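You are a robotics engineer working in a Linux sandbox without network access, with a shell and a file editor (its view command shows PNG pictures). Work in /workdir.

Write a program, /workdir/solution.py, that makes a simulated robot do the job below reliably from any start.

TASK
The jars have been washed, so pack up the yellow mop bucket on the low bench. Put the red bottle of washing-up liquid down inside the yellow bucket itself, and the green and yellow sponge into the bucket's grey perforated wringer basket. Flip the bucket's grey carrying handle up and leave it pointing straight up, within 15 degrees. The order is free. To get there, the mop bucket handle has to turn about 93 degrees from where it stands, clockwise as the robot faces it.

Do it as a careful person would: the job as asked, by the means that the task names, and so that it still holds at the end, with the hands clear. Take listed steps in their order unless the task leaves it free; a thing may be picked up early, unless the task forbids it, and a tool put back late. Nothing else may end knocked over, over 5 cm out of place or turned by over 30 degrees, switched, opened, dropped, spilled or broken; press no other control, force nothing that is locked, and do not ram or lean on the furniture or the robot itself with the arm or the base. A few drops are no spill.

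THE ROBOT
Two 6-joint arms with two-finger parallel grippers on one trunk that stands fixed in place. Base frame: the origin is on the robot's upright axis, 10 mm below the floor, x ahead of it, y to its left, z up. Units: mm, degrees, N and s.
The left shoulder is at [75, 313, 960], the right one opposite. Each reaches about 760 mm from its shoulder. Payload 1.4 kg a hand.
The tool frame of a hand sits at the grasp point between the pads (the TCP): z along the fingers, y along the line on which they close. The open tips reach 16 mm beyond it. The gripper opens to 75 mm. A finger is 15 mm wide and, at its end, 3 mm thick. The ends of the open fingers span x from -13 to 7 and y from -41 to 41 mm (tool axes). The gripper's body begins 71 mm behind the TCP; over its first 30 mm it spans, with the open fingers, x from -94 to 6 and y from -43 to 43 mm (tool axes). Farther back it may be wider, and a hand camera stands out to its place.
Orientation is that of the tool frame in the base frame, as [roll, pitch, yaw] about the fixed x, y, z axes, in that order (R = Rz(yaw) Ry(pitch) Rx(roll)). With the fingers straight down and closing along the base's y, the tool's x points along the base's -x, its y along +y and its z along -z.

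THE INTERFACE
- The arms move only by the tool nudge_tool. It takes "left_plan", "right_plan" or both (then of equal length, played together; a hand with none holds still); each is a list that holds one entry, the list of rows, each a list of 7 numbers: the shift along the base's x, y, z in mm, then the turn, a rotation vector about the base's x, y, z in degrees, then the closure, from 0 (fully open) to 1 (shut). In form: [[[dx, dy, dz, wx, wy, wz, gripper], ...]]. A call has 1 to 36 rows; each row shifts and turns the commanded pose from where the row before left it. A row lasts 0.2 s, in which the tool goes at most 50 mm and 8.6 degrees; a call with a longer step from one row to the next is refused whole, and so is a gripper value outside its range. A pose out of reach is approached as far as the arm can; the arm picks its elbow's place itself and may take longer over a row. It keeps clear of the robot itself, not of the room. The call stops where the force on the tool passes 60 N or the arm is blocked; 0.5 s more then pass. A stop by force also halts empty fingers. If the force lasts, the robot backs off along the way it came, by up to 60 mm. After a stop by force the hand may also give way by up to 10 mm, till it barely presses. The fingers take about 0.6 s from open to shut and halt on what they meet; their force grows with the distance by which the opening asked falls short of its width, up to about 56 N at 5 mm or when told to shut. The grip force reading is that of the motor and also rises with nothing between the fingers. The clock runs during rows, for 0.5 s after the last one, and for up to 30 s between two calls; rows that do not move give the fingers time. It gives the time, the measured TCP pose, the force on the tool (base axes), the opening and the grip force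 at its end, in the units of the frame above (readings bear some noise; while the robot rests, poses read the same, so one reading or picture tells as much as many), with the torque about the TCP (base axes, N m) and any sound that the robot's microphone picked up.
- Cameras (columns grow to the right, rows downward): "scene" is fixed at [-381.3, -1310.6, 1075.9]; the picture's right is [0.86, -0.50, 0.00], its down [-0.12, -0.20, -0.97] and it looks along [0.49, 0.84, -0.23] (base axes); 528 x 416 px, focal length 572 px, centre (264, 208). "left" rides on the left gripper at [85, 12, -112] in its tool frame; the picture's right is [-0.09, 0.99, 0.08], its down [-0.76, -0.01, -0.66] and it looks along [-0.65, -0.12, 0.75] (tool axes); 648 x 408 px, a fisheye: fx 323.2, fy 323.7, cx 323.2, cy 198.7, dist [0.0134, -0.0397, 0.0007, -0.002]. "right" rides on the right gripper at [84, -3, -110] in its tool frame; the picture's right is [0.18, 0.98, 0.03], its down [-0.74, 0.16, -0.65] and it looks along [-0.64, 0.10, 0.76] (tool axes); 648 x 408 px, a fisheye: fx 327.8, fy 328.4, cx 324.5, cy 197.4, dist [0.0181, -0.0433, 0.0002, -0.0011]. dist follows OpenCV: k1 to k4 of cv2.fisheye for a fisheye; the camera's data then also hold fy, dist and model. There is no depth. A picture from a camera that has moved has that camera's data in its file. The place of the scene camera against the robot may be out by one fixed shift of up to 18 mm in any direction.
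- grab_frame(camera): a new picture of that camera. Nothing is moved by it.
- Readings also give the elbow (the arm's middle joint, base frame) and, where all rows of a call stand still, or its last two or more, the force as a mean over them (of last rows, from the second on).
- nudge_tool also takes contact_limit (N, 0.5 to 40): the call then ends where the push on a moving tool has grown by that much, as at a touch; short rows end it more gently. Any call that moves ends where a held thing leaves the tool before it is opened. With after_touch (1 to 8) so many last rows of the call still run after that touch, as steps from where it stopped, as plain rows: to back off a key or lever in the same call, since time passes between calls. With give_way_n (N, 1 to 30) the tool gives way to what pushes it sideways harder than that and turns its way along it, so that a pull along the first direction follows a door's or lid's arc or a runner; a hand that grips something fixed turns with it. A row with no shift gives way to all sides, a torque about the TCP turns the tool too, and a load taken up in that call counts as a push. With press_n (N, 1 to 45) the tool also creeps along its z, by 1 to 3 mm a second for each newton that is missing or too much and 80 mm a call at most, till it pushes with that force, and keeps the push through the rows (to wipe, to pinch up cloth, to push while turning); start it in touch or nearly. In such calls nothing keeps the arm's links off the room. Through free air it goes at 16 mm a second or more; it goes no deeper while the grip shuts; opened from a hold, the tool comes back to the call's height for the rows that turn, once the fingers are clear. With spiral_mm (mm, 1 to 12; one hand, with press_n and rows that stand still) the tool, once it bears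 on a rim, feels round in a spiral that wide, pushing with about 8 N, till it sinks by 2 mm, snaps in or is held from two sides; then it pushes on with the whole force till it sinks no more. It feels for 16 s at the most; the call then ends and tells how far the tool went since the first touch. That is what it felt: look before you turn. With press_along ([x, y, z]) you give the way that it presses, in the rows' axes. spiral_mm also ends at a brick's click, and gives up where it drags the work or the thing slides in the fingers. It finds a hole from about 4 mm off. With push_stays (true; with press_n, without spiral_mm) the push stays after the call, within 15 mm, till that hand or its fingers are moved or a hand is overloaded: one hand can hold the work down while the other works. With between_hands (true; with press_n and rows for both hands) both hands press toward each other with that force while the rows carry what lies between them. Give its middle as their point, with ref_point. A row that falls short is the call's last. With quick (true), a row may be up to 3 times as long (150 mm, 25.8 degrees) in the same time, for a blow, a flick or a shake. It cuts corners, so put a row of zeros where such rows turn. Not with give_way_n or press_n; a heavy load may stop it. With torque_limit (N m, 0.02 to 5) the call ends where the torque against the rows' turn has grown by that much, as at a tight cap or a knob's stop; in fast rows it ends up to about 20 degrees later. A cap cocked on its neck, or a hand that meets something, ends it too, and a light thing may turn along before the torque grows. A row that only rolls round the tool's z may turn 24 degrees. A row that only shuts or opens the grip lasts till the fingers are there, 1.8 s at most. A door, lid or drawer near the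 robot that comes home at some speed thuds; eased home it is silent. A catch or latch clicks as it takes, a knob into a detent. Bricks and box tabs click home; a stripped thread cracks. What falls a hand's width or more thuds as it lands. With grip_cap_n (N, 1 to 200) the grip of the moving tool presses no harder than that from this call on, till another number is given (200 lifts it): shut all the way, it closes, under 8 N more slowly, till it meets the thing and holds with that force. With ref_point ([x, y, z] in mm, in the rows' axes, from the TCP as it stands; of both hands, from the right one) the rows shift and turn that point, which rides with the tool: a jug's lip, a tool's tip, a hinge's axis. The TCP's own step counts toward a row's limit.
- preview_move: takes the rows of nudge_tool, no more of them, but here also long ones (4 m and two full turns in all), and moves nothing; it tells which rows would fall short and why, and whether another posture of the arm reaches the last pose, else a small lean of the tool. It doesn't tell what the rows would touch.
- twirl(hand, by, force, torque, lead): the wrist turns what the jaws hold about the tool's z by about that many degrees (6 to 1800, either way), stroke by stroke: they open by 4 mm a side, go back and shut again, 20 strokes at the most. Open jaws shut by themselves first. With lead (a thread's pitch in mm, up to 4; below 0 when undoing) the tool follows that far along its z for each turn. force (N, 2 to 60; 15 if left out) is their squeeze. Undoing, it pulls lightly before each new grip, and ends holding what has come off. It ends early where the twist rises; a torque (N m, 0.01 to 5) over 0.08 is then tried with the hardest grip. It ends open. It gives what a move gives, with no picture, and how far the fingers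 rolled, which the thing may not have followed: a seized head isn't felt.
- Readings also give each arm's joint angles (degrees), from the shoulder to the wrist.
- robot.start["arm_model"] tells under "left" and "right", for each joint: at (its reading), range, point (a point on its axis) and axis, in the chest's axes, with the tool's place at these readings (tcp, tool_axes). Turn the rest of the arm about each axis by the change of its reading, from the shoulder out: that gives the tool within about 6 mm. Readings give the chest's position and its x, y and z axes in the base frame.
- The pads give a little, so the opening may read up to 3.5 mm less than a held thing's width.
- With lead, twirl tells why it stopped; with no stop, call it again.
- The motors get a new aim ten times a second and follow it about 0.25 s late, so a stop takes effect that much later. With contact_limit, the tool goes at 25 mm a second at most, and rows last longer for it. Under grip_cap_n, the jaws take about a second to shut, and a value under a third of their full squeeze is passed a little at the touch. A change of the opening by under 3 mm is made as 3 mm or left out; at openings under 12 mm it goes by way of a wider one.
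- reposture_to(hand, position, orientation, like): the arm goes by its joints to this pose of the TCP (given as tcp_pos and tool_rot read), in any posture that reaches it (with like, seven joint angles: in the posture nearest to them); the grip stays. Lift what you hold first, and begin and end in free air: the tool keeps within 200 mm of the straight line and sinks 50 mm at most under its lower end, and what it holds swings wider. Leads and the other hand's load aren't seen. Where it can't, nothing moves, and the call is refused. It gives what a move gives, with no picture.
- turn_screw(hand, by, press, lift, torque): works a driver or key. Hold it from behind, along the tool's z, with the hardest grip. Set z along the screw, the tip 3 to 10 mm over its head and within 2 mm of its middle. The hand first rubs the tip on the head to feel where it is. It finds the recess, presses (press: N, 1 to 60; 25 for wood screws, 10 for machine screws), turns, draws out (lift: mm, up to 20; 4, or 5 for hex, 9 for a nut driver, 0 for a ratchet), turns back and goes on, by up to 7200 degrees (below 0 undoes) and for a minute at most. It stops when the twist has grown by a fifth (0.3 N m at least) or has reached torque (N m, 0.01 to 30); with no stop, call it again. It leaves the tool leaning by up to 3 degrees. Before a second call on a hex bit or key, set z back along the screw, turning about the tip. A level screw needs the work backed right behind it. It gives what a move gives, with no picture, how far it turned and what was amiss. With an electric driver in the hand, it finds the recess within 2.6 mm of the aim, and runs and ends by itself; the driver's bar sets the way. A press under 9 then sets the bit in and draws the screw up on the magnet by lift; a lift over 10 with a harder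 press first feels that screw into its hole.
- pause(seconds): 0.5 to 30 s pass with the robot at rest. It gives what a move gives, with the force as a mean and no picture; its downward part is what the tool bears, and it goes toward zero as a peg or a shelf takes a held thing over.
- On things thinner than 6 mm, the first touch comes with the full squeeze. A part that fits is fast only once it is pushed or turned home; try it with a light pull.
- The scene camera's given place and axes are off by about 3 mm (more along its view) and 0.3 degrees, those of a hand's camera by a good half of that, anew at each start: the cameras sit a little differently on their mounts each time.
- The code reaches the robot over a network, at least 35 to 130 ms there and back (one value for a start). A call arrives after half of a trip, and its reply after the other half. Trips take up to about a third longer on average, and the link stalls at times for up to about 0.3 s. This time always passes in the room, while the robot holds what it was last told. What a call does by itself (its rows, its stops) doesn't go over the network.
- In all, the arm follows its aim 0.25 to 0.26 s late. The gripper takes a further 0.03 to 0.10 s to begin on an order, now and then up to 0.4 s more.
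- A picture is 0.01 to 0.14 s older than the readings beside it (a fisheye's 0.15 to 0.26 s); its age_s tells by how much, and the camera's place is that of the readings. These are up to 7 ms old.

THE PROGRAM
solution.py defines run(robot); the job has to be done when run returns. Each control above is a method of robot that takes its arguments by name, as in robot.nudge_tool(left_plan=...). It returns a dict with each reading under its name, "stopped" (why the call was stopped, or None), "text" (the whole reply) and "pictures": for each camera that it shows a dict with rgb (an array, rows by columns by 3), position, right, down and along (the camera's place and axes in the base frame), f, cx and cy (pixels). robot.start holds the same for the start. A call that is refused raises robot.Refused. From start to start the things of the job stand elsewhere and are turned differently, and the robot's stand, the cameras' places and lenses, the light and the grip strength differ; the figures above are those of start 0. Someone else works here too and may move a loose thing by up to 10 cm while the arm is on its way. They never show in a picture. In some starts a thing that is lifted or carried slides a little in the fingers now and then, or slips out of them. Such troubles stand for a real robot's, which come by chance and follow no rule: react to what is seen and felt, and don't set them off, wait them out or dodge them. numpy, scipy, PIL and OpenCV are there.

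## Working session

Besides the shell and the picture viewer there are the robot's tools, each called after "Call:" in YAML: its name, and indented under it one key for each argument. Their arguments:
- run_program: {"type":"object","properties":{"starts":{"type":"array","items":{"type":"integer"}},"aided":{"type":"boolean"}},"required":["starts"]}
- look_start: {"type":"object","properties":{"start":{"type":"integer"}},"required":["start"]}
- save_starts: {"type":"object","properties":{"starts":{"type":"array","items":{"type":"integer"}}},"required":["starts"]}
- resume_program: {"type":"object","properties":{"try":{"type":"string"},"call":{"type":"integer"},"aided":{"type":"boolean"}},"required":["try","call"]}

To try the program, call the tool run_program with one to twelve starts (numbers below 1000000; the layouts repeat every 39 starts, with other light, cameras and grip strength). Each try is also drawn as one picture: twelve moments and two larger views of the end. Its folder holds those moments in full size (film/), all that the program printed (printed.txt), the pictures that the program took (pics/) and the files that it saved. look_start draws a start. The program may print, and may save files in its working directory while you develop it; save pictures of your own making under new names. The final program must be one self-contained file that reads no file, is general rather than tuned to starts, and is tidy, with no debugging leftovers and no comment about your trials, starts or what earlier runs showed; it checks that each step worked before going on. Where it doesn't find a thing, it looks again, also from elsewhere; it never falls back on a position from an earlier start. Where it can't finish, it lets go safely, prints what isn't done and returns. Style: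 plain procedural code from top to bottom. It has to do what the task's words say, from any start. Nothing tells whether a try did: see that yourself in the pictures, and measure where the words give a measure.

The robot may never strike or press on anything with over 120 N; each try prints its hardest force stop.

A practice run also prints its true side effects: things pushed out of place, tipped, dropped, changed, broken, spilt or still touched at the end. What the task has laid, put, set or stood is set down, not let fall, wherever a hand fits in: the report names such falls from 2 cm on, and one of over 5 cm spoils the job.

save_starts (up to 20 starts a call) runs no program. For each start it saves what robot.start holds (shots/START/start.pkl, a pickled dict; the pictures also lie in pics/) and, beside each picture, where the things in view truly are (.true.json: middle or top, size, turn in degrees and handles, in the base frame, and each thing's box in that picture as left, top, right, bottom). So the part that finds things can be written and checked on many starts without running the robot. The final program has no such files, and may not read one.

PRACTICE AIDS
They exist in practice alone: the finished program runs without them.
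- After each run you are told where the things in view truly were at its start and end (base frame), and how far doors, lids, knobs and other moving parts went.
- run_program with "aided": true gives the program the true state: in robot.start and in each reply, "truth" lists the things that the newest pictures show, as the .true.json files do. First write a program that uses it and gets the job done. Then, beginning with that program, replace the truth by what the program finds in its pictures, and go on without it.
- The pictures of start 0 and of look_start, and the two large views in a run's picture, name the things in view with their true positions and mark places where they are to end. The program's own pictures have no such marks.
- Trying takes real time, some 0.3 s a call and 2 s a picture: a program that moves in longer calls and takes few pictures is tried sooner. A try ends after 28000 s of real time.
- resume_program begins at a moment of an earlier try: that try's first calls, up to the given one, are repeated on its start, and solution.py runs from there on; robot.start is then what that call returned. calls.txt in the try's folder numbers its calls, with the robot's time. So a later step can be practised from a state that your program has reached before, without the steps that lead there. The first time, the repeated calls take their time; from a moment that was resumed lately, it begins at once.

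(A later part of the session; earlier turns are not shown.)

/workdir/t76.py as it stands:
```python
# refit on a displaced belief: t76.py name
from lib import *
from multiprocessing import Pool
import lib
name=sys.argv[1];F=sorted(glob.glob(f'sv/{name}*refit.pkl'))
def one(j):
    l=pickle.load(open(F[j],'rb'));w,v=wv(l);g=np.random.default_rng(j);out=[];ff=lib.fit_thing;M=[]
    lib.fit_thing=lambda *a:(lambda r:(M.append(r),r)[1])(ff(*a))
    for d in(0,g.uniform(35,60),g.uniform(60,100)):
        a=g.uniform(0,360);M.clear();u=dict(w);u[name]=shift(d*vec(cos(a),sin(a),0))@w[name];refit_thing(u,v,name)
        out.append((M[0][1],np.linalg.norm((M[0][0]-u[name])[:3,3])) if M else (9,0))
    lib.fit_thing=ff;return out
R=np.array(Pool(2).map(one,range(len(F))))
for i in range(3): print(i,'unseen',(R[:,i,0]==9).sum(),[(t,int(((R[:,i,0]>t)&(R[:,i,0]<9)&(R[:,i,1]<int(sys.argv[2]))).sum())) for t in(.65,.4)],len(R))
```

```bash
cd /workdir && cat src/i_steps.py
```

```text
# ---------------------------------------------------------------- the steps of the job

def inspect(robot, w, hand, target, distance):
    """Parks the other arm and looks down on a point with this one."""
    other = next(name for name in SIDE if name != hand)
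    if not np.allclose(w[other]['goal'], PARK[other]):
        travel(robot, w, other, PARK[other])
    travel(robot, w, hand, plan_view(w, hand, target, distance))
    set_grip(robot, w, hand, OPEN)
    view = look(robot, w, hand)
    w['touching'] = False
    return view


def calibrate(robot, w, hand):
    """Views of the bucket with the wrist turned either way, which tell the joints' errors apart."""
    views = []
    for roll, distance in ((-80, 480), (80, 400)):
        travel(robot, w, hand, plan_view(w, hand, w['state'][:3] + 200 * UP, distance, roll))
        views.append(look(robot, w, hand))
    return views


def survey(robot, w, views):
    """Looks over the bench with each hand, for the jar, the loose things and how the handle stands."""
    close_views = []
    for hand, name in (('left', 'bottle'), ('right', 'sponge')):
        views.append(inspect(robot, w, hand, beside_bucket(w, 280 * SIDE[hand]), 680))
        w['jar'] = spot_jar(w, views)
        close_views += calibrate(robot, w, hand)
        w[name] = spot_thing(w, views[-1], name)
    angle, clarity = spot_handle(w, close_views)
    if abs(angle) < 70 and clarity > 5:
        w['handle'] = angle
    return True


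def bucket_stays(robot, w, hand):
    before = bucket_pose(w['state'])
    for camera in (hand, 'scene'):
        look(robot, w, camera)
    return np.linalg.norm(carry(bucket_pose(w['state']) - before, vec([-120, 120], 0, 0)), axis=1).max() < 15


def check_bucket(robot, w, hand):
    if not bucket_stays(robot, w, hand):
        raise RuntimeError('the bucket has moved')


def find_bucket(robot, w, views):
    """Finds the bucket in the views, or else in new ones from high up on either side."""
    for azimuth in (-35, 0, -60, 30):
        if search_bucket(w, views):
            return True
        for hand, side in SIDE.items():
            follow(robot, w, hand, [np.array([azimuth * side, 0, 85, 75, 90, 0])], 150)
        views[:] = [grab(robot, w, camera) for camera in ('scene', *SIDE)]
    return search_bucket(w, views)


def beside_bucket(w, left, ahead=0):
    away = unit(w['state'][:3] * [1, 1, 0])
    return w['state'][:3] + left * np.cross(UP, away) + ahead * away


def find_thing(robot, w, name):
    """Looks for a thing on the bench, where it last was and then all round the bucket. Gives the hand to take it."""
    side = 1 if name == 'bottle' else -1
    for left, ahead in ((None, None), (280, 0), (0, -200), (-280, 0), (200, 220), (-200, 220), (420, -150)):
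        if left is not None:
            spot = beside_bucket(w, side * left, ahead)
            seen = spot_thing(w, inspect(robot, w, nearest_hand(spot), spot, 660), name)
            seen = spot_thing(w, look(robot, w, 'scene'), name) if seen is None else seen
        else:
            seen = w[name]
        for _ in range(3):
            if seen is None:
                break
            w[name], spot = seen, seen[:3, 3] + (name == 'bottle') * 60 * UP
            hand = nearest_hand(spot)
            seen = spot_thing(w, inspect(robot, w, hand, spot, 290), name)
            if seen is not None and np.linalg.norm((seen - w[name])[:3, 3]) < 40:
                w[name] = seen
                return hand
    raise RuntimeError(f'the {name} is not to be seen on the bench')


def haul(robot, w, hand, T, stroke):
    """Moves the tool from a pose by a stroke against a load, making up for the arm's give."""
    slide(robot, w, hand, shift(stroke) @ T, 35)
    slide(robot, w, hand, shift(stroke + np.clip(-lag(w, hand) @ unit(stroke), 0, 45) * unit(stroke)) @ T, 35)


def push(robot, w, hand, spot, stroke):
    """Sets the shut fingertips down at a spot beside the bucket, moves them by a stroke and lifts them."""
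    cost, way_in, way_out = plan_push(w, hand, spot, stroke)
    if cost > 75:
        raise RuntimeError('there is no room for a push')
    set_grip(robot, w, hand, 0)
    travel(robot, w, hand, reachable(w, hand, way_in[-1]))
    check_bucket(robot, w, hand)
    w['touching'] = True
    for stage in (5, 3, 1):
        move_in(robot, w, hand, way_in[stage])
    slide(robot, w, hand, way_in[0], 35)
    haul(robot, w, hand, way_in[0], stroke)
    follow(robot, w, hand, reachable(w, hand, way_out), 50)


def draw_sponge_near(robot, w, hand, fault):
    """Wipes a far-off sponge toward the arm, the way that leaves the most room to take it. Tells if it did."""
    if span(hand, w['sponge'][:3, 3]) < 440:
        return False
    options = []
    for aside in (0, -35, 35):
        heading = bearing(hand, w['sponge'][:3, 3]) + aside
        stroke = -55 * vec(cos(heading), sin(heading), 0)
        cost, way = plan_wipe(w, hand, stroke)
        faults = plan_grasp(dict(w, sponge=shift(stroke) @ w['sponge']), hand, 'sponge')[1:]
        options.append((sum(faults) + abs(aside) / 70 + lack(75, cost), way))
    least, (above, near, *wipe) = min(options, key=lambda entry: entry[0])
    if least > fault - 1:
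        return False
    travel(robot, w, hand, reachable(w, hand, above))
    move_in(robot, w, hand, near)
    for T in wipe:
        slide(robot, w, hand, T, 35)
    return True


def drag(robot, w, hand, stroke):
    """Pinches the bucket's rim and draws it along, raised a little on that side so that it does not tip."""
    cost, T = plan_drag(w, hand, stroke)
    if cost > 90:
        raise RuntimeError('there is no room to move the bucket')
    travel(robot, w, hand, reachable(w, hand, shift(70 * UP) @ T))
    check_bucket(robot, w, hand)
    w['touching'] = True
    for height in (40, 0):
        move_in(robot, w, hand, shift(height * UP) @ T)
    try:
        set_grip(robot, w, hand, 0)
        slide(robot, w, hand, shift(8 * UP) @ T, 35, 3.5)
        haul(robot, w, hand, shift(8 * UP) @ T, stroke)
        slide(robot, w, hand, shift(stroke) @ T, 35, 0.0)
    finally:
        relax(robot, w, hand, 0.0)
        set_grip(robot, w, hand, OPEN)
    slide(robot, w, hand, shift(45 * UP) @ tool_pose(w, hand))


def slide_bucket(robot, w, stroke):
    """Drags the bucket by its rim or pushes it low on its wall, whichever there is more room for."""
    bucket = bucket_pose(w['state'])
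    way, push_stroke = unit(stroke) @ bucket[:3, :3], stroke + 15 * unit(stroke)
    spot = carry(bucket, [120 * UP - way / np.hypot(way[0] / 168, way[1] / 124) - 18 * way])[0]
    drags = [(plan_drag(w, hand, stroke)[0] + 40 * ('bottle' in w['carrier']), hand, True) for hand in SIDE]
    pushes = [(plan_push(w, hand, spot, push_stroke)[0] + 5, hand, False) for hand in SIDE]
    _, hand, by_rim = min(drags + pushes)
    inspect(robot, w, hand, w['state'][:3] + 200 * UP, 420)
    if np.linalg.norm(w['state'][:3] - bucket[:3, 3]) > 20:
        raise RuntimeError('the bucket has moved')
    if by_rim:
        drag(robot, w, hand, stroke)
    else:
        push(robot, w, hand, spot + w['state'][:3] - bucket[:3, 3], push_stroke)
    w['state'][:3] += stroke
    w['cov'][:4, :4] += np.diag([12.0, 12, 0, 5]) ** 2
    bucket_stays(robot, w, hand)
    inspect(robot, w, hand, w['state'][:3] + 200 * UP, 420)


def draw_bucket_near(robot, w, hand, name, fault):
    """Draws the bucket lengthwise toward the arm, if that makes the room which the arm lacks. Tells if it did."""
    lengthwise, best = bucket_pose(w['state'])[:3, 0], (min(fault - 1.5, 9), 0)
    way = np.sign((ARM_BASE[hand] - w['state'][:3]) @ lengthwise) * lengthwise
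    for distance in np.unique(np.minimum([30, 50, 70, 90, 115], MOST_DRAWN - (w['state'][:3] - w['home']) @ way)):
        if 12 < distance < 30 * best[0]:
            nearer = dict(w, state=w['state'] + np.r_[distance * way, np.zeros(25)])
            best = min(best, (sum(plan_grasp(nearer, hand, name)[1:]) + distance / 30, distance))
    if best[1]:
        slide_bucket(robot, w, best[1] * way)
    return best[1] > 0


def push_bucket_back(robot, w):
    """Pushes the bucket back if it has been drawn or nudged from its place. Tells if it is there."""
    if np.linalg.norm(w['home'] - w['state'][:3]) > 25:
        slide_bucket(robot, w, (w['home'] - w['state'][:3]) * [1, 1, 0])
    return np.linalg.norm(w['home'] - w['state'][:3]) <= 30


def take_hold(robot, w, hand, name, grasp):
    """Slides the open fingers round a thing and grips it."""
    slide(robot, w, hand, grasp, 60)
    if settle(robot, w, hand):
        set_grip(robot, w, hand, 0 if name == 'bottle' else 22 + 29 * abs(w[name][2, 2]))
    if not holds(w, hand):
        set_grip(robot, w, hand, OPEN)
        slide(robot, w, hand, grasp @ BACK)
        raise RuntimeError(f'the fingers did not get round the {name}')


def pick_up(robot, w, hand, name, grasp):
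    """Takes a last look from close by, grips the thing, lifts it a little and weighs it. A thing that seems far
    off its place is first looked for anew; if it still does, the error is the arm's own."""
    travel(robot, w, hand, reachable(w, hand, grasp @ BACK))
    for _ in range(2):
        moved = refit_thing(w, look(robot, w, hand), name)
        if moved is None or np.linalg.norm(moved) > (48 if w['mishaps'] else 28):
            raise RuntimeError(f'the {name} is no longer where it was')
        grasp, w[name] = shift(moved) @ np.array([grasp, w[name]])
        slide(robot, w, hand, grasp @ BACK, 60)
        settle(robot, w, hand)
    take_hold(robot, w, hand, name, grasp)
    w['held'], w['holding'] = inv(tool_pose(w, hand)) @ w[name], (hand, name)
    slide(robot, w, hand, shift(40 * UP) @ grasp, 70, 8.0 * (name == 'bottle'))
    settle(robot, w, hand)
    if check_hold(w) > 10:
        raise RuntimeError(f'the {name} has slid down in the fingers')


def stand_up(robot, w, hand):
    """Hoists the fallen bottle by its cap, looks how it hangs, and stands it where its middle lay."""
    cost, way, hanging = plan_hoist(w, hand)
    if cost > 60:
        raise RuntimeError('the bottle lies out of reach')
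    travel(robot, w, hand, reachable(w, hand, way[0] @ BACK))
    take_hold(robot, w, hand, 'bottle', way[0])
    w['held'], w['holding'] = inv(way[-1]) @ hanging, (hand, 'bottle')
    w['bottle'] = shift(w['bottle'][:3, 3] + 87 * UP) @ turn(atan2(hanging[1, 0], hanging[0, 0]) * UP)
    follow(robot, w, hand, reachable(w, hand, way[1:]), 50, 6.0)
    settle(robot, w, hand)
    check_hold(w)
    w['held'] = spot_swivel(w, look(robot, w, hand))
    put_back(robot, w, hand, 'bottle')


def set_down(robot, w, hand, name, T):
    """Lowers the held thing onto what is under T, lets that take its weight, and opens the fingers."""
    slide(robot, w, hand, shift(-4 * UP) @ T, 35)
    for _ in range(1 + (name == 'bottle')):
        relax(robot, w, hand, 0.0)
    w['holding'], w[name] = None, tool_pose(w, hand) @ w['held']
    set_grip(robot, w, hand, RELEASE[name])


def put_back(robot, w, hand, name):
    T = w[name] @ inv(w['held'])
    if np.linalg.norm((T - tool_pose(w, hand))[:3, 3]) > 50:
        travel(robot, w, hand, reachable(w, hand, shift(40 * UP) @ T))
    set_down(robot, w, hand, name, T)
    set_grip(robot, w, hand, OPEN)
    slide(robot, w, hand, T @ BACK)


def leave_in(robot, w, hand, name, way):
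    """Sets the held thing down and draws the fingers out along a way. A sponge that comes along, wedged between
    them, is squared by a new grip and set down again."""
    for go in range(3):
        set_down(robot, w, hand, name, shift(4 * go * UP) @ way[0])
        w[name] = None
        relax(robot, w, hand)
        out, views = shift((way - way[0])[:, :3, 3]) @ tool_pose(w, hand), []
        for T in out[1:3]:
            slide(robot, w, hand, T, 60)
            views.append(look(robot, w, hand))
        if name == 'bottle' or go == 2 or not sponge_comes_along(*views):
            break
        slide(robot, w, hand, way[1], 60)
        set_grip(robot, w, hand, 51)
    follow(robot, w, hand, reachable(w, hand, way[3:6]), 70)


def put_in(robot, w, hand, name):
    """Carries the held thing over the bucket, lowers it in stages with a check after each, and lets go."""
    for _ in range(3):
        way, fault = plan_place(w, hand, name)
        if fault > 13:
            raise RuntimeError(f'the place for the {name} is out of reach')
        travel(robot, w, hand, reachable(w, hand, bucket_pose(w['state']) @ way[-1]))
        if bucket_stays(robot, w, hand):
            break
    settle(robot, w, hand)
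    w['touching'] = True
    for stage in (5, 3, 1):
        way = shift(check_hold(w) * UP) @ way
        move_in(robot, w, hand, bucket_pose(w['state']) @ way[stage])
        check_bucket(robot, w, hand)
    leave_in(robot, w, hand, name, bucket_pose(w['state']) @ way)


def rise(robot, w, hand):
    """Lifts a hand that is over the bucket straight out of it, with what it holds."""
    T = tool_pose(w, hand)
    x, y, z = (inv(bucket_pose(w['state'])) @ T)[:3, 3]
    clear = {None: 335, 'sponge': 385, 'bottle': 505}[w['holding'] and w['holding'][1]]
    if ellipse_gap(x, y, *RIM[:2]) < 0 and z < clear:
        slide(robot, w, hand, shift((clear - z) * UP) @ T, 70)


def is_packed(robot, w, name):
    """Looks in its place for a thing that was carried, from above and then past the basket from either side."""
    if name not in w['carrier']:
        return False
    for aside, distance in ((0, 420), (-200, 520), (200, 520)):
        spot = carry(bucket_pose(w['state']), vec([BASKET_X if name == 'sponge' else -105], aside, 185))[0]
        hand = nearest_hand(spot) if aside else w['carrier'][name]
        if shows_packed(w, inspect(robot, w, hand, spot, distance), name):
            return True
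    del w['carrier'][name]
    return False


def pack(robot, w, name):
    """One go at getting a thing to its place, or at bringing it or the bucket within reach. Tells if it is in."""
    if is_packed(robot, w, name):
        return True
    hand = find_thing(robot, w, name)
    if name == 'bottle' and tilt_of(w[name][:3, 2]) > 45:
        stand_up(robot, w, hand)
        return False
    grasp, pick_fault, place_fault = plan_grasp(w, hand, name)
    fault = pick_fault + place_fault
    if name == 'sponge' and fault > 1 and draw_sponge_near(robot, w, hand, fault):
        return False
    if pick_fault > 10:
        raise RuntimeError(f'the {name} is out of reach')
    if place_fault > 2 and draw_bucket_near(robot, w, hand, name, fault):
        return False
    if place_fault > 11:
        raise RuntimeError(f'the place for the {name} is out of reach')
    pick_up(robot, w, hand, name, grasp)
    w['carrier'][name] = hand
    put_in(robot, w, hand, name)
    return is_packed(robot, w, name)


def swing_handle(robot, w):
    """One stroke of the shut fingers that wedges under the handle and swings it upright. Gives the hand used."""
    (_, p), hand = min(((plan_handle(w, hand), hand) for hand in SIDE), key=lambda entry: entry[0][0])

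    def touching(angles, off):
        T, _, out = handle_stroke(w, hand, p[None], np.array(angles, float))
        return shift(off * out[:, 0]) @ T[:, 0]

    face = np.sign(w['handle'])
    start = np.clip(w['handle'] + 10 * face, -HANDLE_DOWN, HANDLE_DOWN)
    inspect(robot, w, hand, w['state'][:3] + 250 * UP, 400)
    set_grip(robot, w, hand, 0)
    travel(robot, w, hand, reachable(w, hand, shift(40 * UP) @ touching([start], 35)[0]))
    check_bucket(robot, w, hand)
    w['touching'] = True
    move_in(robot, w, hand, touching([start], 25)[0])
    follow(robot, w, hand, reachable(w, hand, touching(np.linspace(start, 0, 16), -8)), 35)
    follow(robot, w, hand, reachable(w, hand, np.r_[touching([10 * face], -8), touching([15 * face], 45)]), 60)
    w['handle'] = 0.0
    return hand


def raise_handle(robot, w):
    """Swings the handle up, and tells if it is then seen to stand upright."""
    hand = swing_handle(robot, w) if abs(w['handle']) > 7 else nearest_hand(w['state'][:3])
    views = [inspect(robot, w, hand, w['state'][:3] + 330 * UP, 420), look(robot, w, 'scene')]
    w['handle'] = spot_handle(w, views)[0]
    return abs(w['handle']) <= 7


def free_hands(robot, w):
    """After a mishap: lifts the hands out of the bucket, and puts what is still held back where it came from."""
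    if w['holding']:
        with suppress(RuntimeError):
            check_hold(w)
    look(robot, w, 'scene')
    for hand in SIDE:
        rise(robot, w, hand)
    if w['holding']:
        put_back(robot, w, *w['holding'])


def park(robot, w):
    for hand in SIDE:
        travel(robot, w, hand, PARK[hand])
    return True


def attempt(robot, w, step, *arguments):
    """Repeats a step till it tells that it is done, unless the same kind of thing keeps going wrong."""
    w['mishaps'] = []
    for _ in range(14):
        try:
            free_hands(robot, w)
            if step(robot, w, *arguments):
                return True
        except (RuntimeError, robot.Refused) as mishap:
            print(f'Mishap: {mishap}')
            w['mishaps'].append(''.join(filter(str.isalpha, str(mishap))))
            if w['mishaps'].count(w['mishaps'][-1]) == 5:
                break
    return False


def run(robot):
    w = {'read': dict(robot.start), 'mount': {}, 'state': np.r_[500, 0, 385, np.zeros(25)], 'cov': first_covariance(),
         'handle': HANDLE_DOWN, 'jar': None, 'bottle': None, 'sponge': None, 'held': pose(), 'holding': None,
         'carrier': {}, 'touching': False, 'left': {'grip': 0.0}, 'right': {'grip': 0.0}}
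    views = [make_view(w, camera, picture) for camera, picture in robot.start['pictures'].items()]
    for hand in SIDE:
        reset_arm(robot, w, hand)
    if not find_bucket(robot, w, views):
        print('Nothing is done: the mop bucket is not to be seen.')
        return
    w['home'] = w['state'][:3].copy()
    attempt(robot, w, survey, views)
    basket_is_far = bucket_pose(w['state'])[:2, 0] @ unit(w['state'][:2]) > 0.2
    done = {}
    for name in ('sponge', 'bottle') if basket_is_far else ('bottle', 'sponge'):
        done[f'putting the {name} in'] = attempt(robot, w, pack, name)
        attempt(robot, w, push_bucket_back)
    done['raising the handle'] = attempt(robot, w, raise_handle)
    done['pushing the bucket back to its place'] = attempt(robot, w, push_bucket_back)
    done['taking the hands away'] = attempt(robot, w, park)
    undone = [step for step in done if not done[step]]
    print(f'Not done: {", ".join(undone)}.' if undone else 'Done: the bucket is packed and its handle is up.')
```

```bash
cd /workdir && cat src/e_room.py src/h_plan.py
```

```text
# ---------------------------------------------------------------- room to move

def box_gap(*beyond):
    """The signed distance to a box, from how far a point lies beyond it along each axis."""
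    beyond = np.array(np.broadcast_arrays(*beyond))
    return np.sqrt((np.maximum(beyond, 0) ** 2).sum(0)) + np.minimum(beyond.max(0), 0)


def ellipse_gap(x, y, a, b):
    k = np.hypot(x / a, y / b) + 1e-9
    return k * (k - 1) / (np.hypot(x / a ** 2, y / b ** 2) + 1e-11)


def bucket_gap(points):
    """The distance from points in the bucket's frame to the bucket with its basket."""
    x, y, z = np.moveaxis(points, -1, 0)
    wall = ellipse_gap(x, y, *WALL_TOP[:2]) + 0.075 * np.maximum(WALL_TOP[2] - z, 0)
    r = np.hypot(x - BASKET_X, y)
    up_basket = np.clip(0.31 * (r - 63) + 0.95 * (z - 156), 0, 139)
    from_clips = np.minimum(abs(x - BASKET_X), abs(y) + 99 * (x < 0))
    return np.min([box_gap(abs(wall) - 2, z - 270), box_gap(abs(wall - 4) - 6, abs(z - 262) - 8),
                   np.hypot(r - 63 - 0.31 * up_basket, z - 156 - 0.95 * up_basket) - 2,
                   box_gap(r - 63, abs(z - 155) - 2), box_gap(abs(r - 108) - 4, abs(z - 287) - 4),
                   box_gap(abs(r - 118) - 13, from_clips - 25, abs(z - 276) - 14),
                   box_gap(abs(abs(x) - 190) - 12, abs(y) - 16, abs(z - 250) - 20)], axis=0)


def handle_gap(points):
    """The distance from points in the handle's frame to the handle."""
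    x, y, z = np.moveaxis(points, -1, 0)
    return box_gap(abs(ellipse_gap(x, y, *HANDLE[:2])) - HANDLE_BAR[0], y - 8, abs(z) - HANDLE_BAR[1])


def hand_balls(width):
    """The gripper as balls (x, y, z, radius) in the tool's frame. The first 12 are its fingertips."""
    tip = [(4, 2, 13, 2), (-6, 2, 14, 2), (4, 3, 2, 3), (-13, 3, 1, 3), (3, 5, -10, 4), (-19, 4, -11, 4)]
    finger = [(1, 7, -24, 6), (-28, 5, -26, 5), (0, 10, -39, 8), (-42, 6, -42, 6), (-2, 12, -57, 10),
              (-25, 12, -58, 10), (-48, 11, -58, 10), (-68, 9, -58, 8), (-88, 6, -62, 6)]
    fingers = (np.array(tip + finger)[:, None] + [0, width / 2, 0, 0]) * [[1, 1, 1, 1], [1, -1, 1, 1]]
    body = [(x, y, -81, 12) for x in (-6, -27, -48, -69) for y in (-36, -12, 12, 36) if abs(y) > 12 or x in (-6, -69)]
    motor = [(-44, 0, z, 32) for z in (-112, -142, -172)]
    camera = [(x, 0, -128 + x / 12, 7) for x in (0, 20, 40, 60)] + [(88, 0, -118, 22)]
    return np.vstack([fingers.reshape(-1, 4), body, motor, camera])


def arm_balls(hand, q, width):
    """Centres, measured from the grasp point, and radii of balls that fill the gripper, the wrist and the forearm."""
    tool, (elbow, pitch, yaw, motor) = arm_shape(hand, q)
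    balls = hand_balls(width)
    links = [motor, (yaw + pitch) / 2] + [pitch + s * (elbow - pitch) for s in (0, 0.15, 0.3, 0.5, 0.7)]
    centres = np.concatenate([carry(tool, balls[:, :3]), np.stack(links, -2)], -2)
    return centres - tool[..., None, :3, 3], np.r_[balls[:, 3], [38] * len(links)]


def thing_balls(name):
    """Centres and radii of balls that fill a thing, about its middle."""
    if name == 'sponge':
        return vec(*np.meshgrid([-40, -14, 14, 40], [-25, 0, 25], [-10, 10])).reshape(-1, 3), np.full(24, 5)
    body = vec(*np.meshgrid([-14, 14], [0], [-92, -65, -38, -10, 18])).reshape(-1, 3)
    return np.vstack([body, vec(0, 0, [50, 75, 100])]), np.r_[[25] * 10, 25, 17, 15]


def gaps(w, points, angle=None, skip=None):
    """How far points are from the bucket, from its handle, from the bench, and from all else but the thing `skip`:
    the robot's trunk and shoulders, the screens that hang over the back of the bench, the jar and the bottle."""
    local = carry(inv(bucket_pose(w['state'])), points)
    (x, y, z), height = np.moveaxis(points, -1, 0), local[..., 2]
    others = [box_gap(x - 175, abs(y) - 420, abs(z - 835) - 38) - 15, np.hypot(x, y) - 75,
              box_gap(np.hypot(x - ARM_BASE['left'][0], abs(y) - ARM_BASE['left'][1]) - 55, abs(z - 935) - 65),
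              box_gap(590 - np.hypot(x, y), 750 - height)]
    if w['jar'] is not None:
        beside = np.hypot(x - w['jar'][0], y - w['jar'][1]) - np.interp(height, *JAR)
        others.append(box_gap(beside, height - JAR[0][-1]))
    if w['bottle'] is not None and skip != 'bottle':
        x, y, z = np.moveaxis(carry(inv(w['bottle']), points), -1, 0)
        others.append(box_gap(np.hypot(x, y) - np.interp(z, [20, 80], [38, 15]), abs(z) - 113))
    on_handle = carry(inv(handle_frame(w['handle'] if angle is None else angle)), local)
    return np.array([bucket_gap(local), handle_gap(on_handle), height - 3, np.min(others, axis=0)])


def room(w, hand, T, width, angle=None, skip=None):
    """For poses of the tool: the degrees that the joints have to spare, and the gaps of each ball of the arm."""
    q, spare = joints_for(w, hand, T)
    points, radii = arm_balls(hand, q + w['state'][SLOT[hand][:6]], width)
    return spare, gaps(w, points + T[..., None, :3, 3], angle, skip) - radii


def lack(value, wanted):
    return np.maximum(0, wanted - value)


def optimise(cost, low, high, rounds=60, size=120):
    """Differential evolution within bounds. `cost` takes all candidates at once."""
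    random = np.random.default_rng(0)
    crowd = random.uniform(low, high, (8 * size, len(low)))
    costs = cost(crowd)
    crowd, costs = crowd[np.argsort(costs)[:size]], np.sort(costs)[:size]
    for _ in range(rounds):
        leaders = crowd[random.choice(np.argsort(costs)[:size // 6], size)]
        step = leaders - crowd + random.permutation(crowd) - random.permutation(crowd)
        step *= random.uniform(0.3, 0.9, (size, 1)) * (random.random(crowd.shape) < 0.9)
        trial = np.clip(crowd + step, low, high)
        trial_costs = cost(trial)
        better = trial_costs < costs
        crowd[better], costs[better] = trial[better], trial_costs[better]
    return crowd[costs.argmin()], costs.min()


# ---------------------------------------------------------------- choosing poses
# Each planner lets `optimise` judge many candidates p at once, by the reach and the room that they leave.

def bearing(hand, point):
    return atan2(point[..., 1] - ARM_BASE[hand][1], point[..., 0] - ARM_BASE[hand][0])


def span(hand, point):
    return np.hypot(*(point - ARM_BASE[hand])[:2])


def nearest_hand(point):
    return min(SIDE, key=lambda hand: span(hand, point))


def attitude(heading, lean, slope, roll):
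    """A tool that points down, and is then rolled, leant sideways and sloped toward a heading."""
    return (turn(vec(0, 0, heading)) @ turn(vec(0, -slope, 0)) @ turn(vec(lean, 0, 0)) @ turn(vec(0, 0, -roll))
            @ np.diag([-1.0, 1, -1, 1]))


def rising(T, slant, heights):
    """Poses on a way up from T."""
    return shift(np.reshape(heights, (-1, 1, 1)) * vec(slant[:, 0], slant[:, 1], 1)) @ T


def plan_view(w, hand, target, distance, roll=0):
    """Joint readings at which the hand's camera looks down on a point, as steeply as the arm allows."""
    def cost(q):
        T = true_pose(w['state'], hand, q)
        ray = target - (T @ w['mount'][hand])[:, :3, 3]
        hidden = sum(lack(gaps(w, target - (1 - share) * ray)[3], 200 * share) for share in (0.1, 0.2, 0.3))
        astray = np.linalg.norm(unit(ray) - T[:, :3, :3] @ [-sin(22), 0, cos(22)], axis=1)
        too_far = np.linalg.norm(ray, axis=1) - distance
        misses = np.array([30 * astray, too_far / 20, (q[:, 4] - 90) / 8, (q[:, 5] - roll) / 10])
        cramped = lack(room(w, hand, T, OPEN)[1].min((0, 2)), 50)
        return (misses ** 2).sum(0) + 100 * unit(ray)[:, 2] + hidden + 3 * cramped

    azimuth = np.clip(bearing(hand, target) * SIDE[hand], -35, 90) * SIDE[hand]
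    return optimise(cost, [azimuth - 25, -10, 26, -60, 50, -100], [azimuth + 25, 110, 150, 82, 130, 100], 60, 48)[0]


def plan_wipe(w, hand, stroke):
    """The cost and the poses of a wipe in which one open fingertip comes down on the sponge, as near to its
    middle as it reaches, and takes it along by a stroke."""
    top = sponge_top(w)[0][:3, 3]
    toward = unit((ARM_BASE[hand] - top) * [1, 1, 0])
    course = top + np.array([(-28, 0, 70), (-28, 0, 14), (0, 0, -7), (0, 1, -7), (0, 1, 70)]) @ [toward, stroke, UP]

    def judge(p):
        way = (shift(course[:, None] + p[:, 3:4] * toward) @ attitude(bearing(hand, top), *p.T[:3])
               @ shift(vec(-6, np.copysign(39, p[:, 4]), -15)))
        spare, arm = room(w, hand, way, OPEN)
        fault = lack(spare.min(0), 0.8) + lack(arm.min((0, 1, 3)), 20) / 4
        return 10 * fault + p[:, 3] + ((p[:, :3] / [40, 40, 100]) ** 2).sum(1), way

    p, cost = optimise(lambda p: judge(p)[0], [-50, -30, -115, 0, -1], [50, 70, 115, 55, 1])
    return cost, judge(p[None])[1][:, 0]


def plan_push(w, hand, spot, stroke):
    """The cost of a push on the bucket with the shut fingertips, and the ways up from its beginning and its end."""
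    heights = np.array([0, 20, 45, 70, 95, 125])[:, None, None]
    after = dict(w, state=w['state'] + np.r_[stroke, np.zeros(25)])

    def judge(p):
        run_up = ((heights > 0) * p[:, 3:4] + heights * p[:, 4:]) * unit(stroke)
        way = shift(spot + heights * UP - run_up) @ attitude(bearing(hand, spot), *p.T[:3]) @ shift([0, 0, -12])
        spare, arm = room(w, hand, way, 0)
        end_spare, end = room(after, hand, shift(stroke) @ way, 0)
        arm = np.minimum(arm, end)
        arm[3, 0] = np.minimum(arm[3, 0], room(w, hand, shift(stroke / 2) @ way[0], 0)[1][3])
        least = np.minimum(arm[:2, 0, :, 16:].min((0, 2)), arm[:2, 1:].min((0, 1, 3)))
        fault = (lack(least, 10) + lack(np.r_[spare, end_spare].min(0), 1) + lack(arm[3].min((0, 2)), 25) / 3
                 + lack(arm[2, ..., 30:].min((0, 2)), 15) / 6)
        comfort = lack(least, 25) + 0.4 * lack(end[:2, 0, :, 30:].min((0, 2)), 50)
        return 6 * fault + comfort + ((p / [30, 30, 60, 30, 0.3]) ** 2).sum(1), way

    p, cost = optimise(lambda p: judge(p)[0], [-50, -30, -115, 0, -0.1], [50, 70, 115, 40, 0.5], 60, 54)
    way = judge(p[None])[1][:, 0]
    return cost, way, shift(stroke - 15 * unit(stroke)) @ way


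def plan_drag(w, hand, stroke):
    """The cost and the pose of a pinch on the bucket's rim, as near as may be to the point that leads the stroke."""
    bucket = bucket_pose(w['state'])
    x, y, _ = stroke @ bucket[:3, :3]

    def judge(p):
        angle = atan2(y / RIM[1], x / RIM[0]) + p[:, 0]
        heading = atan2(sin(angle) / RIM[1], cos(angle) / RIM[0]) + np.copysign(90, p[:, 1])
        T = bucket @ shift(ring(np.add(RIM, [-4, -4, 9]), angle)) @ attitude(heading, p[:, 2], p[:, 3], 0)
        spare, arm = room(w, hand, shift([[0 * UP], [70 * UP], [stroke], [stroke + 45 * UP]]) @ T, OPEN)
        least = np.minimum(arm[:, :2].min((0, 1, 3)), arm[3].min((0, 2)) - 12)
        return 5 * lack(least, 12) + 5 * lack(spare.min(0), 4) + ((p / [10, 9, 4, 20]) ** 2).sum(1), T

    p, cost = optimise(lambda p: judge(p)[0], [-85, -1, -12, -45], [85, 1, 12, 45], 40, 60)
    return cost, judge(p[None])[1][0]


def bottle_places(w, hand, held, p):
    """Ways out from the bottle standing in the bucket, their cost, and by how much they lack room."""
    middle = carry(bucket_pose(w['state']), vec(p[:, 0], p[:, 1], 119 + p[:, 3]))
    ahead = inv(held)[..., :3, 2] - inv(held)[..., :3, 0]
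    heading = bearing(hand, middle) + p[:, 2] - atan2(ahead[..., 1], ahead[..., 0])
    way = rising(shift(middle) @ turn(vec(0, 0, heading)) @ inv(held), p[:, 4:], [0, 20, 45, 80, 130, 210, 295])
    spare, arm = room(w, hand, way, RELEASE['bottle'], skip='bottle')
    points, radii = thing_balls('bottle')
    bottle = gaps(w, carry(way @ held, points))[:2] - radii
    least = np.minimum(arm[:2].min((0, 1, 3)), bottle.min((0, 1, 3)) - 3)
    fault = lack(least, 9) + lack(spare.min(0), 4) + lack(arm[3].min((0, 2)), 20)
    return way, lack(least, 25) + 5 * fault + 1.5 * p[:, 3] + 5 * (p[:, 4:] ** 2).sum(1), fault + 0.25 * p[:, 3]


def sponge_places(w, hand, held, p):
    """Ways out from the sponge with its low end on the basket's floor, their cost, and by how much they lack room.
    The fingers have to be about level with each other, or the sponge rides out again on the lower one."""
    floor = carry(bucket_pose(w['state']), vec([BASKET_X], 0, BASKET_FLOOR[2] + 3))
    T = attitude(bearing(hand, floor), p[:, 3], p[:, 4], p[:, 5])
    points, radii = thing_balls('sponge')
    turned = carry(T @ held, points)
    offset = p[:, :3] - np.c_[turned.mean(1)[:, :2], (turned[..., 2] - radii).min(1)]
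    x, y, z = np.moveaxis(turned + offset[:, None], -1, 0)
    way = rising(shift(floor + offset) @ T, p[:, 6:], [0, 15, 42, 63, 85, 115, 165])
    spare, arm = room(w, hand, way, RELEASE['sponge'])
    inside = (BASKET_FLOOR[0] + 0.33 * z - np.hypot(x, y) - radii).min(1)
    entry = (gaps(w, carry(way[2:] @ held, points))[:2] - radii).min((0, 1, 3))
    least = np.minimum(arm[:2].min((0, 1, 3)), np.minimum(inside + 6, entry + 3))
    tilt = np.degrees(np.arcsin(abs(T[:, 2, 1])))
    fault = lack(least, 9) + lack(spare.min(0), 2) + lack(arm[3].min((0, 2)), 20) + 0.3 * lack(20, tilt)
    drift, height = (vec(p[:, 6], p[:, 7], 1) * T[:, :3, 1]).sum(1), z.mean(1)
    comfort = 0.3 * lack(least, 16) + 2 * (p[:, 6:] ** 2).sum(1) + (tilt / 12) ** 2 + (drift / 0.12) ** 2
    fall = 0.6 * p[:, 2] + 0.5 * height + 2 * lack(28, height)
    return way, comfort + fall + 10 * fault, fault + 0.4 * lack(8, p[:, 2]) + 0.3 * lack(45, height)


def bottle_grasps(w, hand, p):
    """Pinches of the standing bottle's cap, and their cost."""
    cap = carry(w['bottle'], vec([0], 0, CAP))
    T = shift(cap) @ attitude(bearing(hand, cap) + p[:, 0], 0, p[:, 1], 0) @ shift([4, 0, 1])
    return T, (p[:, 0] / 60) ** 2


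def sponge_top(w):
    """A level frame on top of the sponge with x along it, and half its length that way."""
    sponge, half = w['sponge'], np.array([45, 30, 15])
    along = int(abs(sponge[2, 0]) > 0.7)
    heading = atan2(sponge[1, along], sponge[0, along])
    return shift(sponge[:3, 3] + abs(sponge[2, :3]) @ half * UP) @ turn(heading * UP), half[along]


def sponge_grasps(w, hand, p):
    """Pinches across the sponge, from either end, and their cost: deep, square and central ones hold best."""
    (end, along, depth, lean, skew, slope), (top, half) = p.T, sponge_top(w)
    T = (top @ turn(vec(0, 0, 180 * (end > 0))) @ shift(vec(along * (half - 17), 0, -depth)) @ turn(vec(lean, 0, 0))
         @ attitude(skew, 0, slope, 0))
    return T, 1.5 * lack(depth, 13) + (lean / 4) ** 2 + (skew / 3) ** 2 + 3 * along ** 2 + (slope / 30) ** 2


GRASPS = {'bottle': (bottle_grasps, [-110, -25], [110, 50]),
          'sponge': (sponge_grasps, [-1, -1, 11, -12, -10, -45], [1, 1, 17, 12, 10, 55])}
PLACES = {'bottle': (bottle_places, [-140, -75, -130, 0, -0.3, -0.3], [-75, 75, 130, 25, 0.3, 0.3]),
          'sponge': (sponge_places, [-45, -45, 0, -50, -20, -118, -0.6, -0.6], [45, 45, 45, 50, 75, 118, 0.6, 0.6])}


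def plan_grasp(w, hand, name):
    """The grasp that best suits both picking a thing up and putting it in, and by how much each lacks room."""
    (grasps, low, high), (places, place_low, place_high) = GRASPS[name], PLACES[name]

    def judge(p):
        T, cost = grasps(w, hand, p[:, :len(low)])
        spare, arm = room(w, hand, np.array([T, T @ BACK, shift(70 * UP) @ T]), OPEN, skip=name)
        fault = (lack(spare.min(0), 2) + lack(arm[2].min((0, 2)), 3) + lack(arm[2, ..., 30:].min((0, 2)), 12)
                 + lack(arm[:2].min((0, 1, 3)), 10) + lack(arm[3].min((0, 2)), 20))
        comfort = (0.1 * lack(arm[[0, 1, 3]].min((0, 1, 3)), 50) + 0.1 * lack(spare.min(0), 15)
                   + (0.5 + len(w['mishaps'])) * lack(arm[2, ..., 30:].min((0, 2)), 28))
        _, place_cost, place_fault = places(w, hand, inv(T) @ w[name], p[:, len(low):])
        return cost + 12 * fault + comfort + place_cost, T, fault, place_fault

    found = []
    for quarter in np.ndindex(2, 2):
        bounds = np.array([low + place_low, high + place_high])
        bounds[quarter, [0, 1]] = bounds[:, :2].mean(0)
        found.append(optimise(lambda p: judge(p)[0], *bounds, 7 * bounds.shape[1], 60))
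    return [part[0] for part in judge(min(found, key=lambda entry: entry[1])[0][None])[1:]]


def plan_place(w, hand, name):
    """The way out, in the bucket's frame, from where the held thing is best put down, and its lack of room."""
    places, low, high = PLACES[name]
    p, _ = optimise(lambda p: places(w, hand, w['held'], p)[1], low, high, 80, 150)
    way, _, fault = places(w, hand, w['held'], p[None])
    return inv(bucket_pose(w['state'])) @ way[:, 0], fault[0]


def plan_hoist(w, hand):
    """The cost and the poses of a way on which the lying bottle is hoisted by its cap, swivelling between the
    fingers till it hangs over the spot where its middle lay."""
    axis, progress = w['bottle'][:3, 2], np.linspace(0, 1, 7)[:, None]
    caps = (shift(w['bottle'][:3, 3] - 2 * UP) @ turn(atan2(axis[1], axis[0]) * UP)
            @ shift(vec((CAP - 2) * cos(90 * progress), 0, 220 * sin(90 * progress)))
            @ turn(vec(0, 90 - 70 * progress, 0)))

    def judge(p):
        way = caps @ attitude(p[:, 0] + progress * p[:, 1], 0, (1 - progress) * p[:, 2] + progress * p[:, 3], 0)
        spare, arm = room(w, hand, np.r_[way, way[:1] @ BACK], OPEN, skip='bottle')
        fault = lack(spare.min(0), 2) + lack(arm[2].min((0, 2)), 2) + lack(arm[[0, 1, 3]].min((0, 1, 3)), 12)
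        return 10 * fault + ((p[:, 1:] / [30, 60, 15]) ** 2).sum(1), way

    p, cost = optimise(lambda p: judge(p)[0], [-60, -60, -95, -20], [240, 60, 95, 40])
    return cost, judge(p[None])[1][:, 0], caps[-1, 0] @ turn((90 + p[1]) * UP) @ shift(-CAP * UP)


def handle_stroke(w, hand, p, angles):
    """Poses in which the edge of the shut fingers bears on the handle at these angles; also how steeply that edge
    meets it, and the way outward from the bow. p holds the spot on the bow, the tool's attitude and its change."""
    frames, face = bucket_pose(w['state']) @ handle_frame(angles), np.sign(w['handle'])
    spot = carry(frames, ring(np.add(HANDLE, [HANDLE_BAR[0], HANDLE_BAR[0], -face * HANDLE_BAR[1]]), p[:, 0] - 90))
    out = unit(vec(sin(p[:, 0]) / HANDLE[0], -cos(p[:, 0]) / HANDLE[1], 0)) @ np.swapaxes(frames[:, :3, :3], 1, 2)
    lift = face * frames[:, None, :3, 2]
    progress = np.clip(1 - abs(angles) / 75, 0, 1)[:, None, None]
    T = attitude(bearing(hand, spot), *np.moveaxis(p[:, 1:4] + progress * p[:, 4:], -1, 0))
    middles = carry(T, np.array([[7.0, 7, 0], [7, -7, 0], [-17, 5, 0], [-17, -5, 0]]))
    edges = middles - carry(T, np.array([[6.0, 3, 15], [6, -3, 15], [-8, 3, 16], [-8, -3, 16]]))
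    normal = np.cross(np.cross(out, lift), edges.mean(2))
    first = (middles * normal[:, :, None]).sum(-1).argmax(-1)[..., None, None]
    middle, edge = (np.take_along_axis(points, first, 2)[:, :, 0] for points in (middles, edges))
    return shift(spot - middle) @ T, atan2((edge * lift).sum(-1), (edge * out).sum(-1)), out


def plan_handle(w, hand):
    """The cost and the p of the best stroke that wedges under the handle and swings it upright."""
    angles = w['handle'] * np.array([1, 1, 0.8, 0.55, 0.3, 0])

    def cost(p):
        T, ramp, out = handle_stroke(w, hand, p, angles)
        T[0] = shift(30 * out[0]) @ T[0]
        spare, arm = room(w, hand, T, 0, angles[:, None])
        return (abs(ramp[0] - 10 - 0.62 * abs(angles[0])) + lack(30, abs(ramp[-1] - 10)) + 5 * lack(spare.min(0), 5)
                + 2 * lack(np.minimum(arm[0], arm[1] + 3)[..., 16:].min((0, 2)), 12)
                + 2 * lack(arm[2:].min((0, 1, 3)), 30) + ((p / [20, 300, 300, 80, 20, 20, 20]) ** 2).sum(1))

    return optimise(cost, [-62, -70, -30, -115, -50, -50, -50], [62, 70, 80, 115, 50, 50, 50])[::-1]
```

```bash
cd /workdir && cat ed.py && sed -n 36,150p src/f_things.py && grep -n "fit_thing" t74.py t76.py t77.py t61.py t42.py | cut -c1-220
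```

```text
import glob
def sub(a,b):
    hits=[f for f in glob.glob('src/*.py') if a in open(f).read()]
    assert len(hits)==1 and open(hits[0]).read().count(a)==1,(hits,a)
    s=open(hits[0]).read(); open(hits[0],'w').write(s.replace(a,b))
def func(name,new):
    f,=[f for f in glob.glob('src/*.py') if f'\ndef {name}(' in open(f).read()]
    s=open(f).read(); i=s.index(f'\ndef {name}(')+1; j=s.find('\n\n\n',i); j=len(s.rstrip('\n')) if j<0 else j
    open(f,'w').write(s[:i]+new.strip('\n')+s[j:] if new else s[:i]+s[j+3:])
            contrast = np.median(view[key][inside]) - np.median(view[key][around].tolist() or [1])
            found.append((contrast / step, np.argwhere(inside)[:, ::-1]))
    return [pixels for contrast, pixels in sorted(found, key=lambda entry: -entry[0]) if contrast > 1]


def misfits(name, shares, paint, foam, lit, tipped, sheen):
    """How badly each pixel suits the background and each solid. Sheen can hide the sponge's green. That of a tipped
    sponge can look olive, and then only its deeper shade tells it from the foam."""
    misfit = (paint - shares[:, None, None]) ** 2
    if name == 'sponge':
        misfit[0] = np.maximum(misfit[0], 0.4 * foam ** 2)
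        misfit[1] = (0.4 + 0.2 * paint) * (1 - foam) ** 2 + 0.05 * paint
        misfit[2] *= 0.15 - 0.12 * foam if tipped else 0.6 * foam + (1 - foam) * (1 - 0.88 * sheen)
        misfit[2] += 0.4 * lit * tipped
    return misfit


def fit_thing(w, view, name, patch, poses, low, high, sheen=False):
    """The pose, out of `poses(p)`, whose outline matches a patch best, and how well (1 is perfect)."""
    to_camera, solids = inv(camera_pose(w['state'], view)), thing_solids(name)
    inside = np.zeros_like(view['free'])
    inside[patch[:, 1], patch[:, 0]] = 1
    bucket = cv2.dilate(bucket_parts(w, view), np.ones((5, 5))) > 0
    middle = poses(np.add(low, high)[None] / 2)[0]
    whole = project(view, carry(to_camera @ middle, np.vstack([points for _, points in solids])))
    tipped = abs(middle[2, 2]) < 0.5
    scale = 60 / np.ptp(0.8 * whole if tipped else patch, axis=0).max()
    offset = 70 - scale * patch.mean(0)
    shade = np.percentile(view['light'][inside > 0], 90) - view['light']
    window = (shade < -0.35) & (name == 'sponge')  # daylight can look as green as the sponge
    colour, yellow, shade, free, bucket, inside = (
        cv2.warpAffine(image.astype(np.float32), np.c_[scale * np.eye(2), offset], (140, 140))
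        for image in (view[name] * ~window, view['yellow'], shade, view['free'], bucket, inside))
    level = np.clip(np.percentile(view[name][patch[:, 1], patch[:, 0]], 70), 0.12, 0.4 if tipped else 1)
    ground = np.clip(np.percentile(colour[fringe(inside, 15)].tolist() or [0], 85), 0, 0.7 * level)
    paint = np.clip(4 * (colour - ground) / (level - ground) - 1.2, 0, 1)
    paint = paint * ((name == 'bottle') | (yellow < 0.42))
    eye = inv(to_camera)[:2, 3]
    in_front = np.linalg.norm(middle[:2, 3] - eye) < np.linalg.norm(w['state'][:2] - eye) - 40
    seen = (free > 0.5) & ((bucket < 0.5) | (paint > 0.6) | in_front & (yellow > 0.5))
    foam = np.clip(4 * yellow - 0.8, 0, 1) * (1 - bucket / 2)
    lit, shares = foam * np.clip(2 - 5 * shade, 0, 1), np.array([0, *(share for share, _ in solids)])
    misfit = misfits(name, shares, paint, foam, lit, tipped, sheen) * seen

    def drawings(p):
        """For each pose, the number of the solid that shows in each pixel."""
        parts = [carry(to_camera @ poses(p), points) for _, points in solids]
        corners = [np.round(16 * (scale * project(view, part) + offset)).astype(np.int32) for part in parts]
        for i, order in enumerate(np.argsort([-np.linalg.norm(part.mean(1), axis=1) for part in parts], axis=0).T):
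            drawn = np.zeros(seen.shape, np.uint8)
            for k in order.tolist():
                cv2.fillConvexPoly(drawn, cv2.convexHull(corners[k][i]), k + 1, 8, 4)
            yield drawn

    def misses(drawn):
        return np.take_along_axis(misfit, drawn[None], 0)[0]

    p, _ = optimise(lambda p: np.array([misses(drawn).sum() for drawn in drawings(p)]), low, high, 30, 12 * len(low))
    drawn = next(drawings(p[None]))
    coloured = shares[drawn]
    unsure = (coloured == LABEL) | (drawn == 4) & tipped  # a lying bottle's neck can mirror the window
    zone = seen & ((coloured + inside > 0) | tipped & (lit > 0.6)) & ~unsure
    match = 1 - misses(drawn)[zone].sum() / (misfit[0][zone].sum() + 1)
    in_view, spill = coloured[seen].sum() / (coloured.sum() + 1), np.mean(paint[fringe(drawn, 11)].tolist() or [0])
    return poses(p[None])[0], match - lack(in_view, 0.6) - lack(0.25, spill)


def spot_thing(w, view, name):
    """The pose of a thing that rests on the bench, or None if the view does not show it."""
    eye, bench, best = camera_pose(w['state'], view), w['state'][2] + 3, (0.72, None)
    for patch in patches(w, view, name):
        rays = sight(view, patch) @ eye[:3, :3].T
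        ray = unit(rays.mean(0))
        for rank, (tipped, height, patch_height) in enumerate(RESTS[name]):
            distance = (bench + patch_height - eye[2, 3]) / min(ray[2], -1e-3)
            spot = (eye[:3, 3] + distance * ray)[:2]
            from_bucket = ellipse_gap(*(spot - w['state'][:2]) @ bucket_pose(w['state'])[:2, :2], *FOOT[:2])
            area = len(patch) * (distance / view['f']) ** 2
            if 300 < area < 16000 and 0 < from_bucket < 480 and np.hypot(spot[0], abs(spot[1]) - 300) < 780:
                resting = shift((bench + height) * UP) @ turn(tipped)
                T, match = fit_thing(w, view, name, patch, lambda p: shift(p * [1, 1, 0]) @ turn(p * UP) @ resting,
                                     [*spot - 60, -180], [*spot + 60, 180])
                as_before = w[name] is not None and np.linalg.norm((T - w[name])[:3, 3]) < 40
                merit = match - 0.05 * (rank > 0) + 0.15 * (as_before and name == 'bottle')
                best = max(best, (merit, T), key=lambda entry: entry[0])
        if best[0] > 0.8:
            break
    return best[1]


def refit_thing(w, view, name):
    """The shift by which a close view shows a thing to be off its believed place, or None if it is not near that.
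    One view tells little about distance, so the shift along the line of sight hardly exceeds that across it."""
    eye, middle = camera_pose(w['state'], view), w[name][:3, 3]
    covered = outline(view, [carry(inv(eye) @ w[name], points) for _, points in thing_solids(name)]) * view['free']
    if covered.sum() < 200:
        return np.zeros(3)
    line = unit(middle - eye[:3, 3])
    right = unit(np.cross(eye[:3, 1], line))

    def poses(p):
        moved = np.c_[p[:, :2], p[:, 2] * (3 + np.hypot(p[:, 0], p[:, 1]))] @ [right, np.cross(line, right), line]
        return shift(middle + moved) @ turn(p[:, 3:] * UP) @ shift(-middle) @ w[name]

    slack = np.array([42, 42, 1, 5])
    T, match = fit_thing(w, view, name, np.argwhere(covered)[:, ::-1], poses, -slack, slack, sheen=line[2] > -0.65)
    return T[:3, 3] - middle if match > 0.4 else None


def spot_swivel(w, view):
    """The pose in the hand of the bottle that hangs by its cap."""
    tool, eye = tool_pose(w, view['camera']), camera_pose(w['state'], view)
    covered = outline(view, [carry(inv(eye) @ tool @ w['held'], points) for _, points in thing_solids('bottle')])
    return inv(tool) @ fit_thing(w, view, 'bottle', np.argwhere(covered)[:, ::-1],
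                                 lambda p: tool @ turn(p) @ w['held'], [-5, -40, -5], [5, 40, 5])[0]
t74.py:13:    f,r,k=D[j];l=pickle.load(open(f,'rb'));tint(l,j);w,v=wv(l);track_bucket(w,v);M={};ff=lib.fit_thing
t74.py:17:    lib.fit_thing=g;x=(refit_thing if k=='refit' else spot_thing)(w,v,'sponge');lib.fit_thing=ff
t76.py:7:    l=pickle.load(open(F[j],'rb'));w,v=wv(l);g=np.random.default_rng(j);out=[];ff=lib.fit_thing;M=[]
t76.py:8:    lib.fit_thing=lambda *a:(lambda r:(M.append(r),r)[1])(ff(*a))
t76.py:10:        a=g.uniform(0,360);M.clear();u=dict(w);u[name]=shift(d*vec(cos(a),sin(a),0))@w[name];refit_thing(u,v,name)
t76.py:12:    lib.fit_thing=ff;return out
t77.py:27:    f,r,k=D[j];l=pickle.load(open(f,'rb'));tint(l,j);w,v=wv(l);track_bucket(w,v);M={};ff=lib.fit_thing
t77.py:30:    lib.fit_thing=g;x=(refit_thing if k=='refit' else spot_thing)(w,v,'bottle');lib.fit_thing=ff
t61.py:3:ims=[];f=lib.fit_thing
t61.py:6:    lib.fit_thing=lambda *a:(lambda r:(M.append(r),r)[1])(f(*a))
t61.py:7:    r=(spot_thing if k=='s' else refit_thing)(w,v,n);print(a,np.round([m for _,m in M],2)[:10],r is not None,w['state'][SLOT[v['camera']]])
t42.py:13:    M={};f=lib.fit_thing
t42.py:16:    lib.fit_thing=g
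t42.py:17:    r=spot_thing(w,v,name) if k=='spot' else refit_thing(w,v,name)
t42.py:18:    lib.fit_thing=f
```

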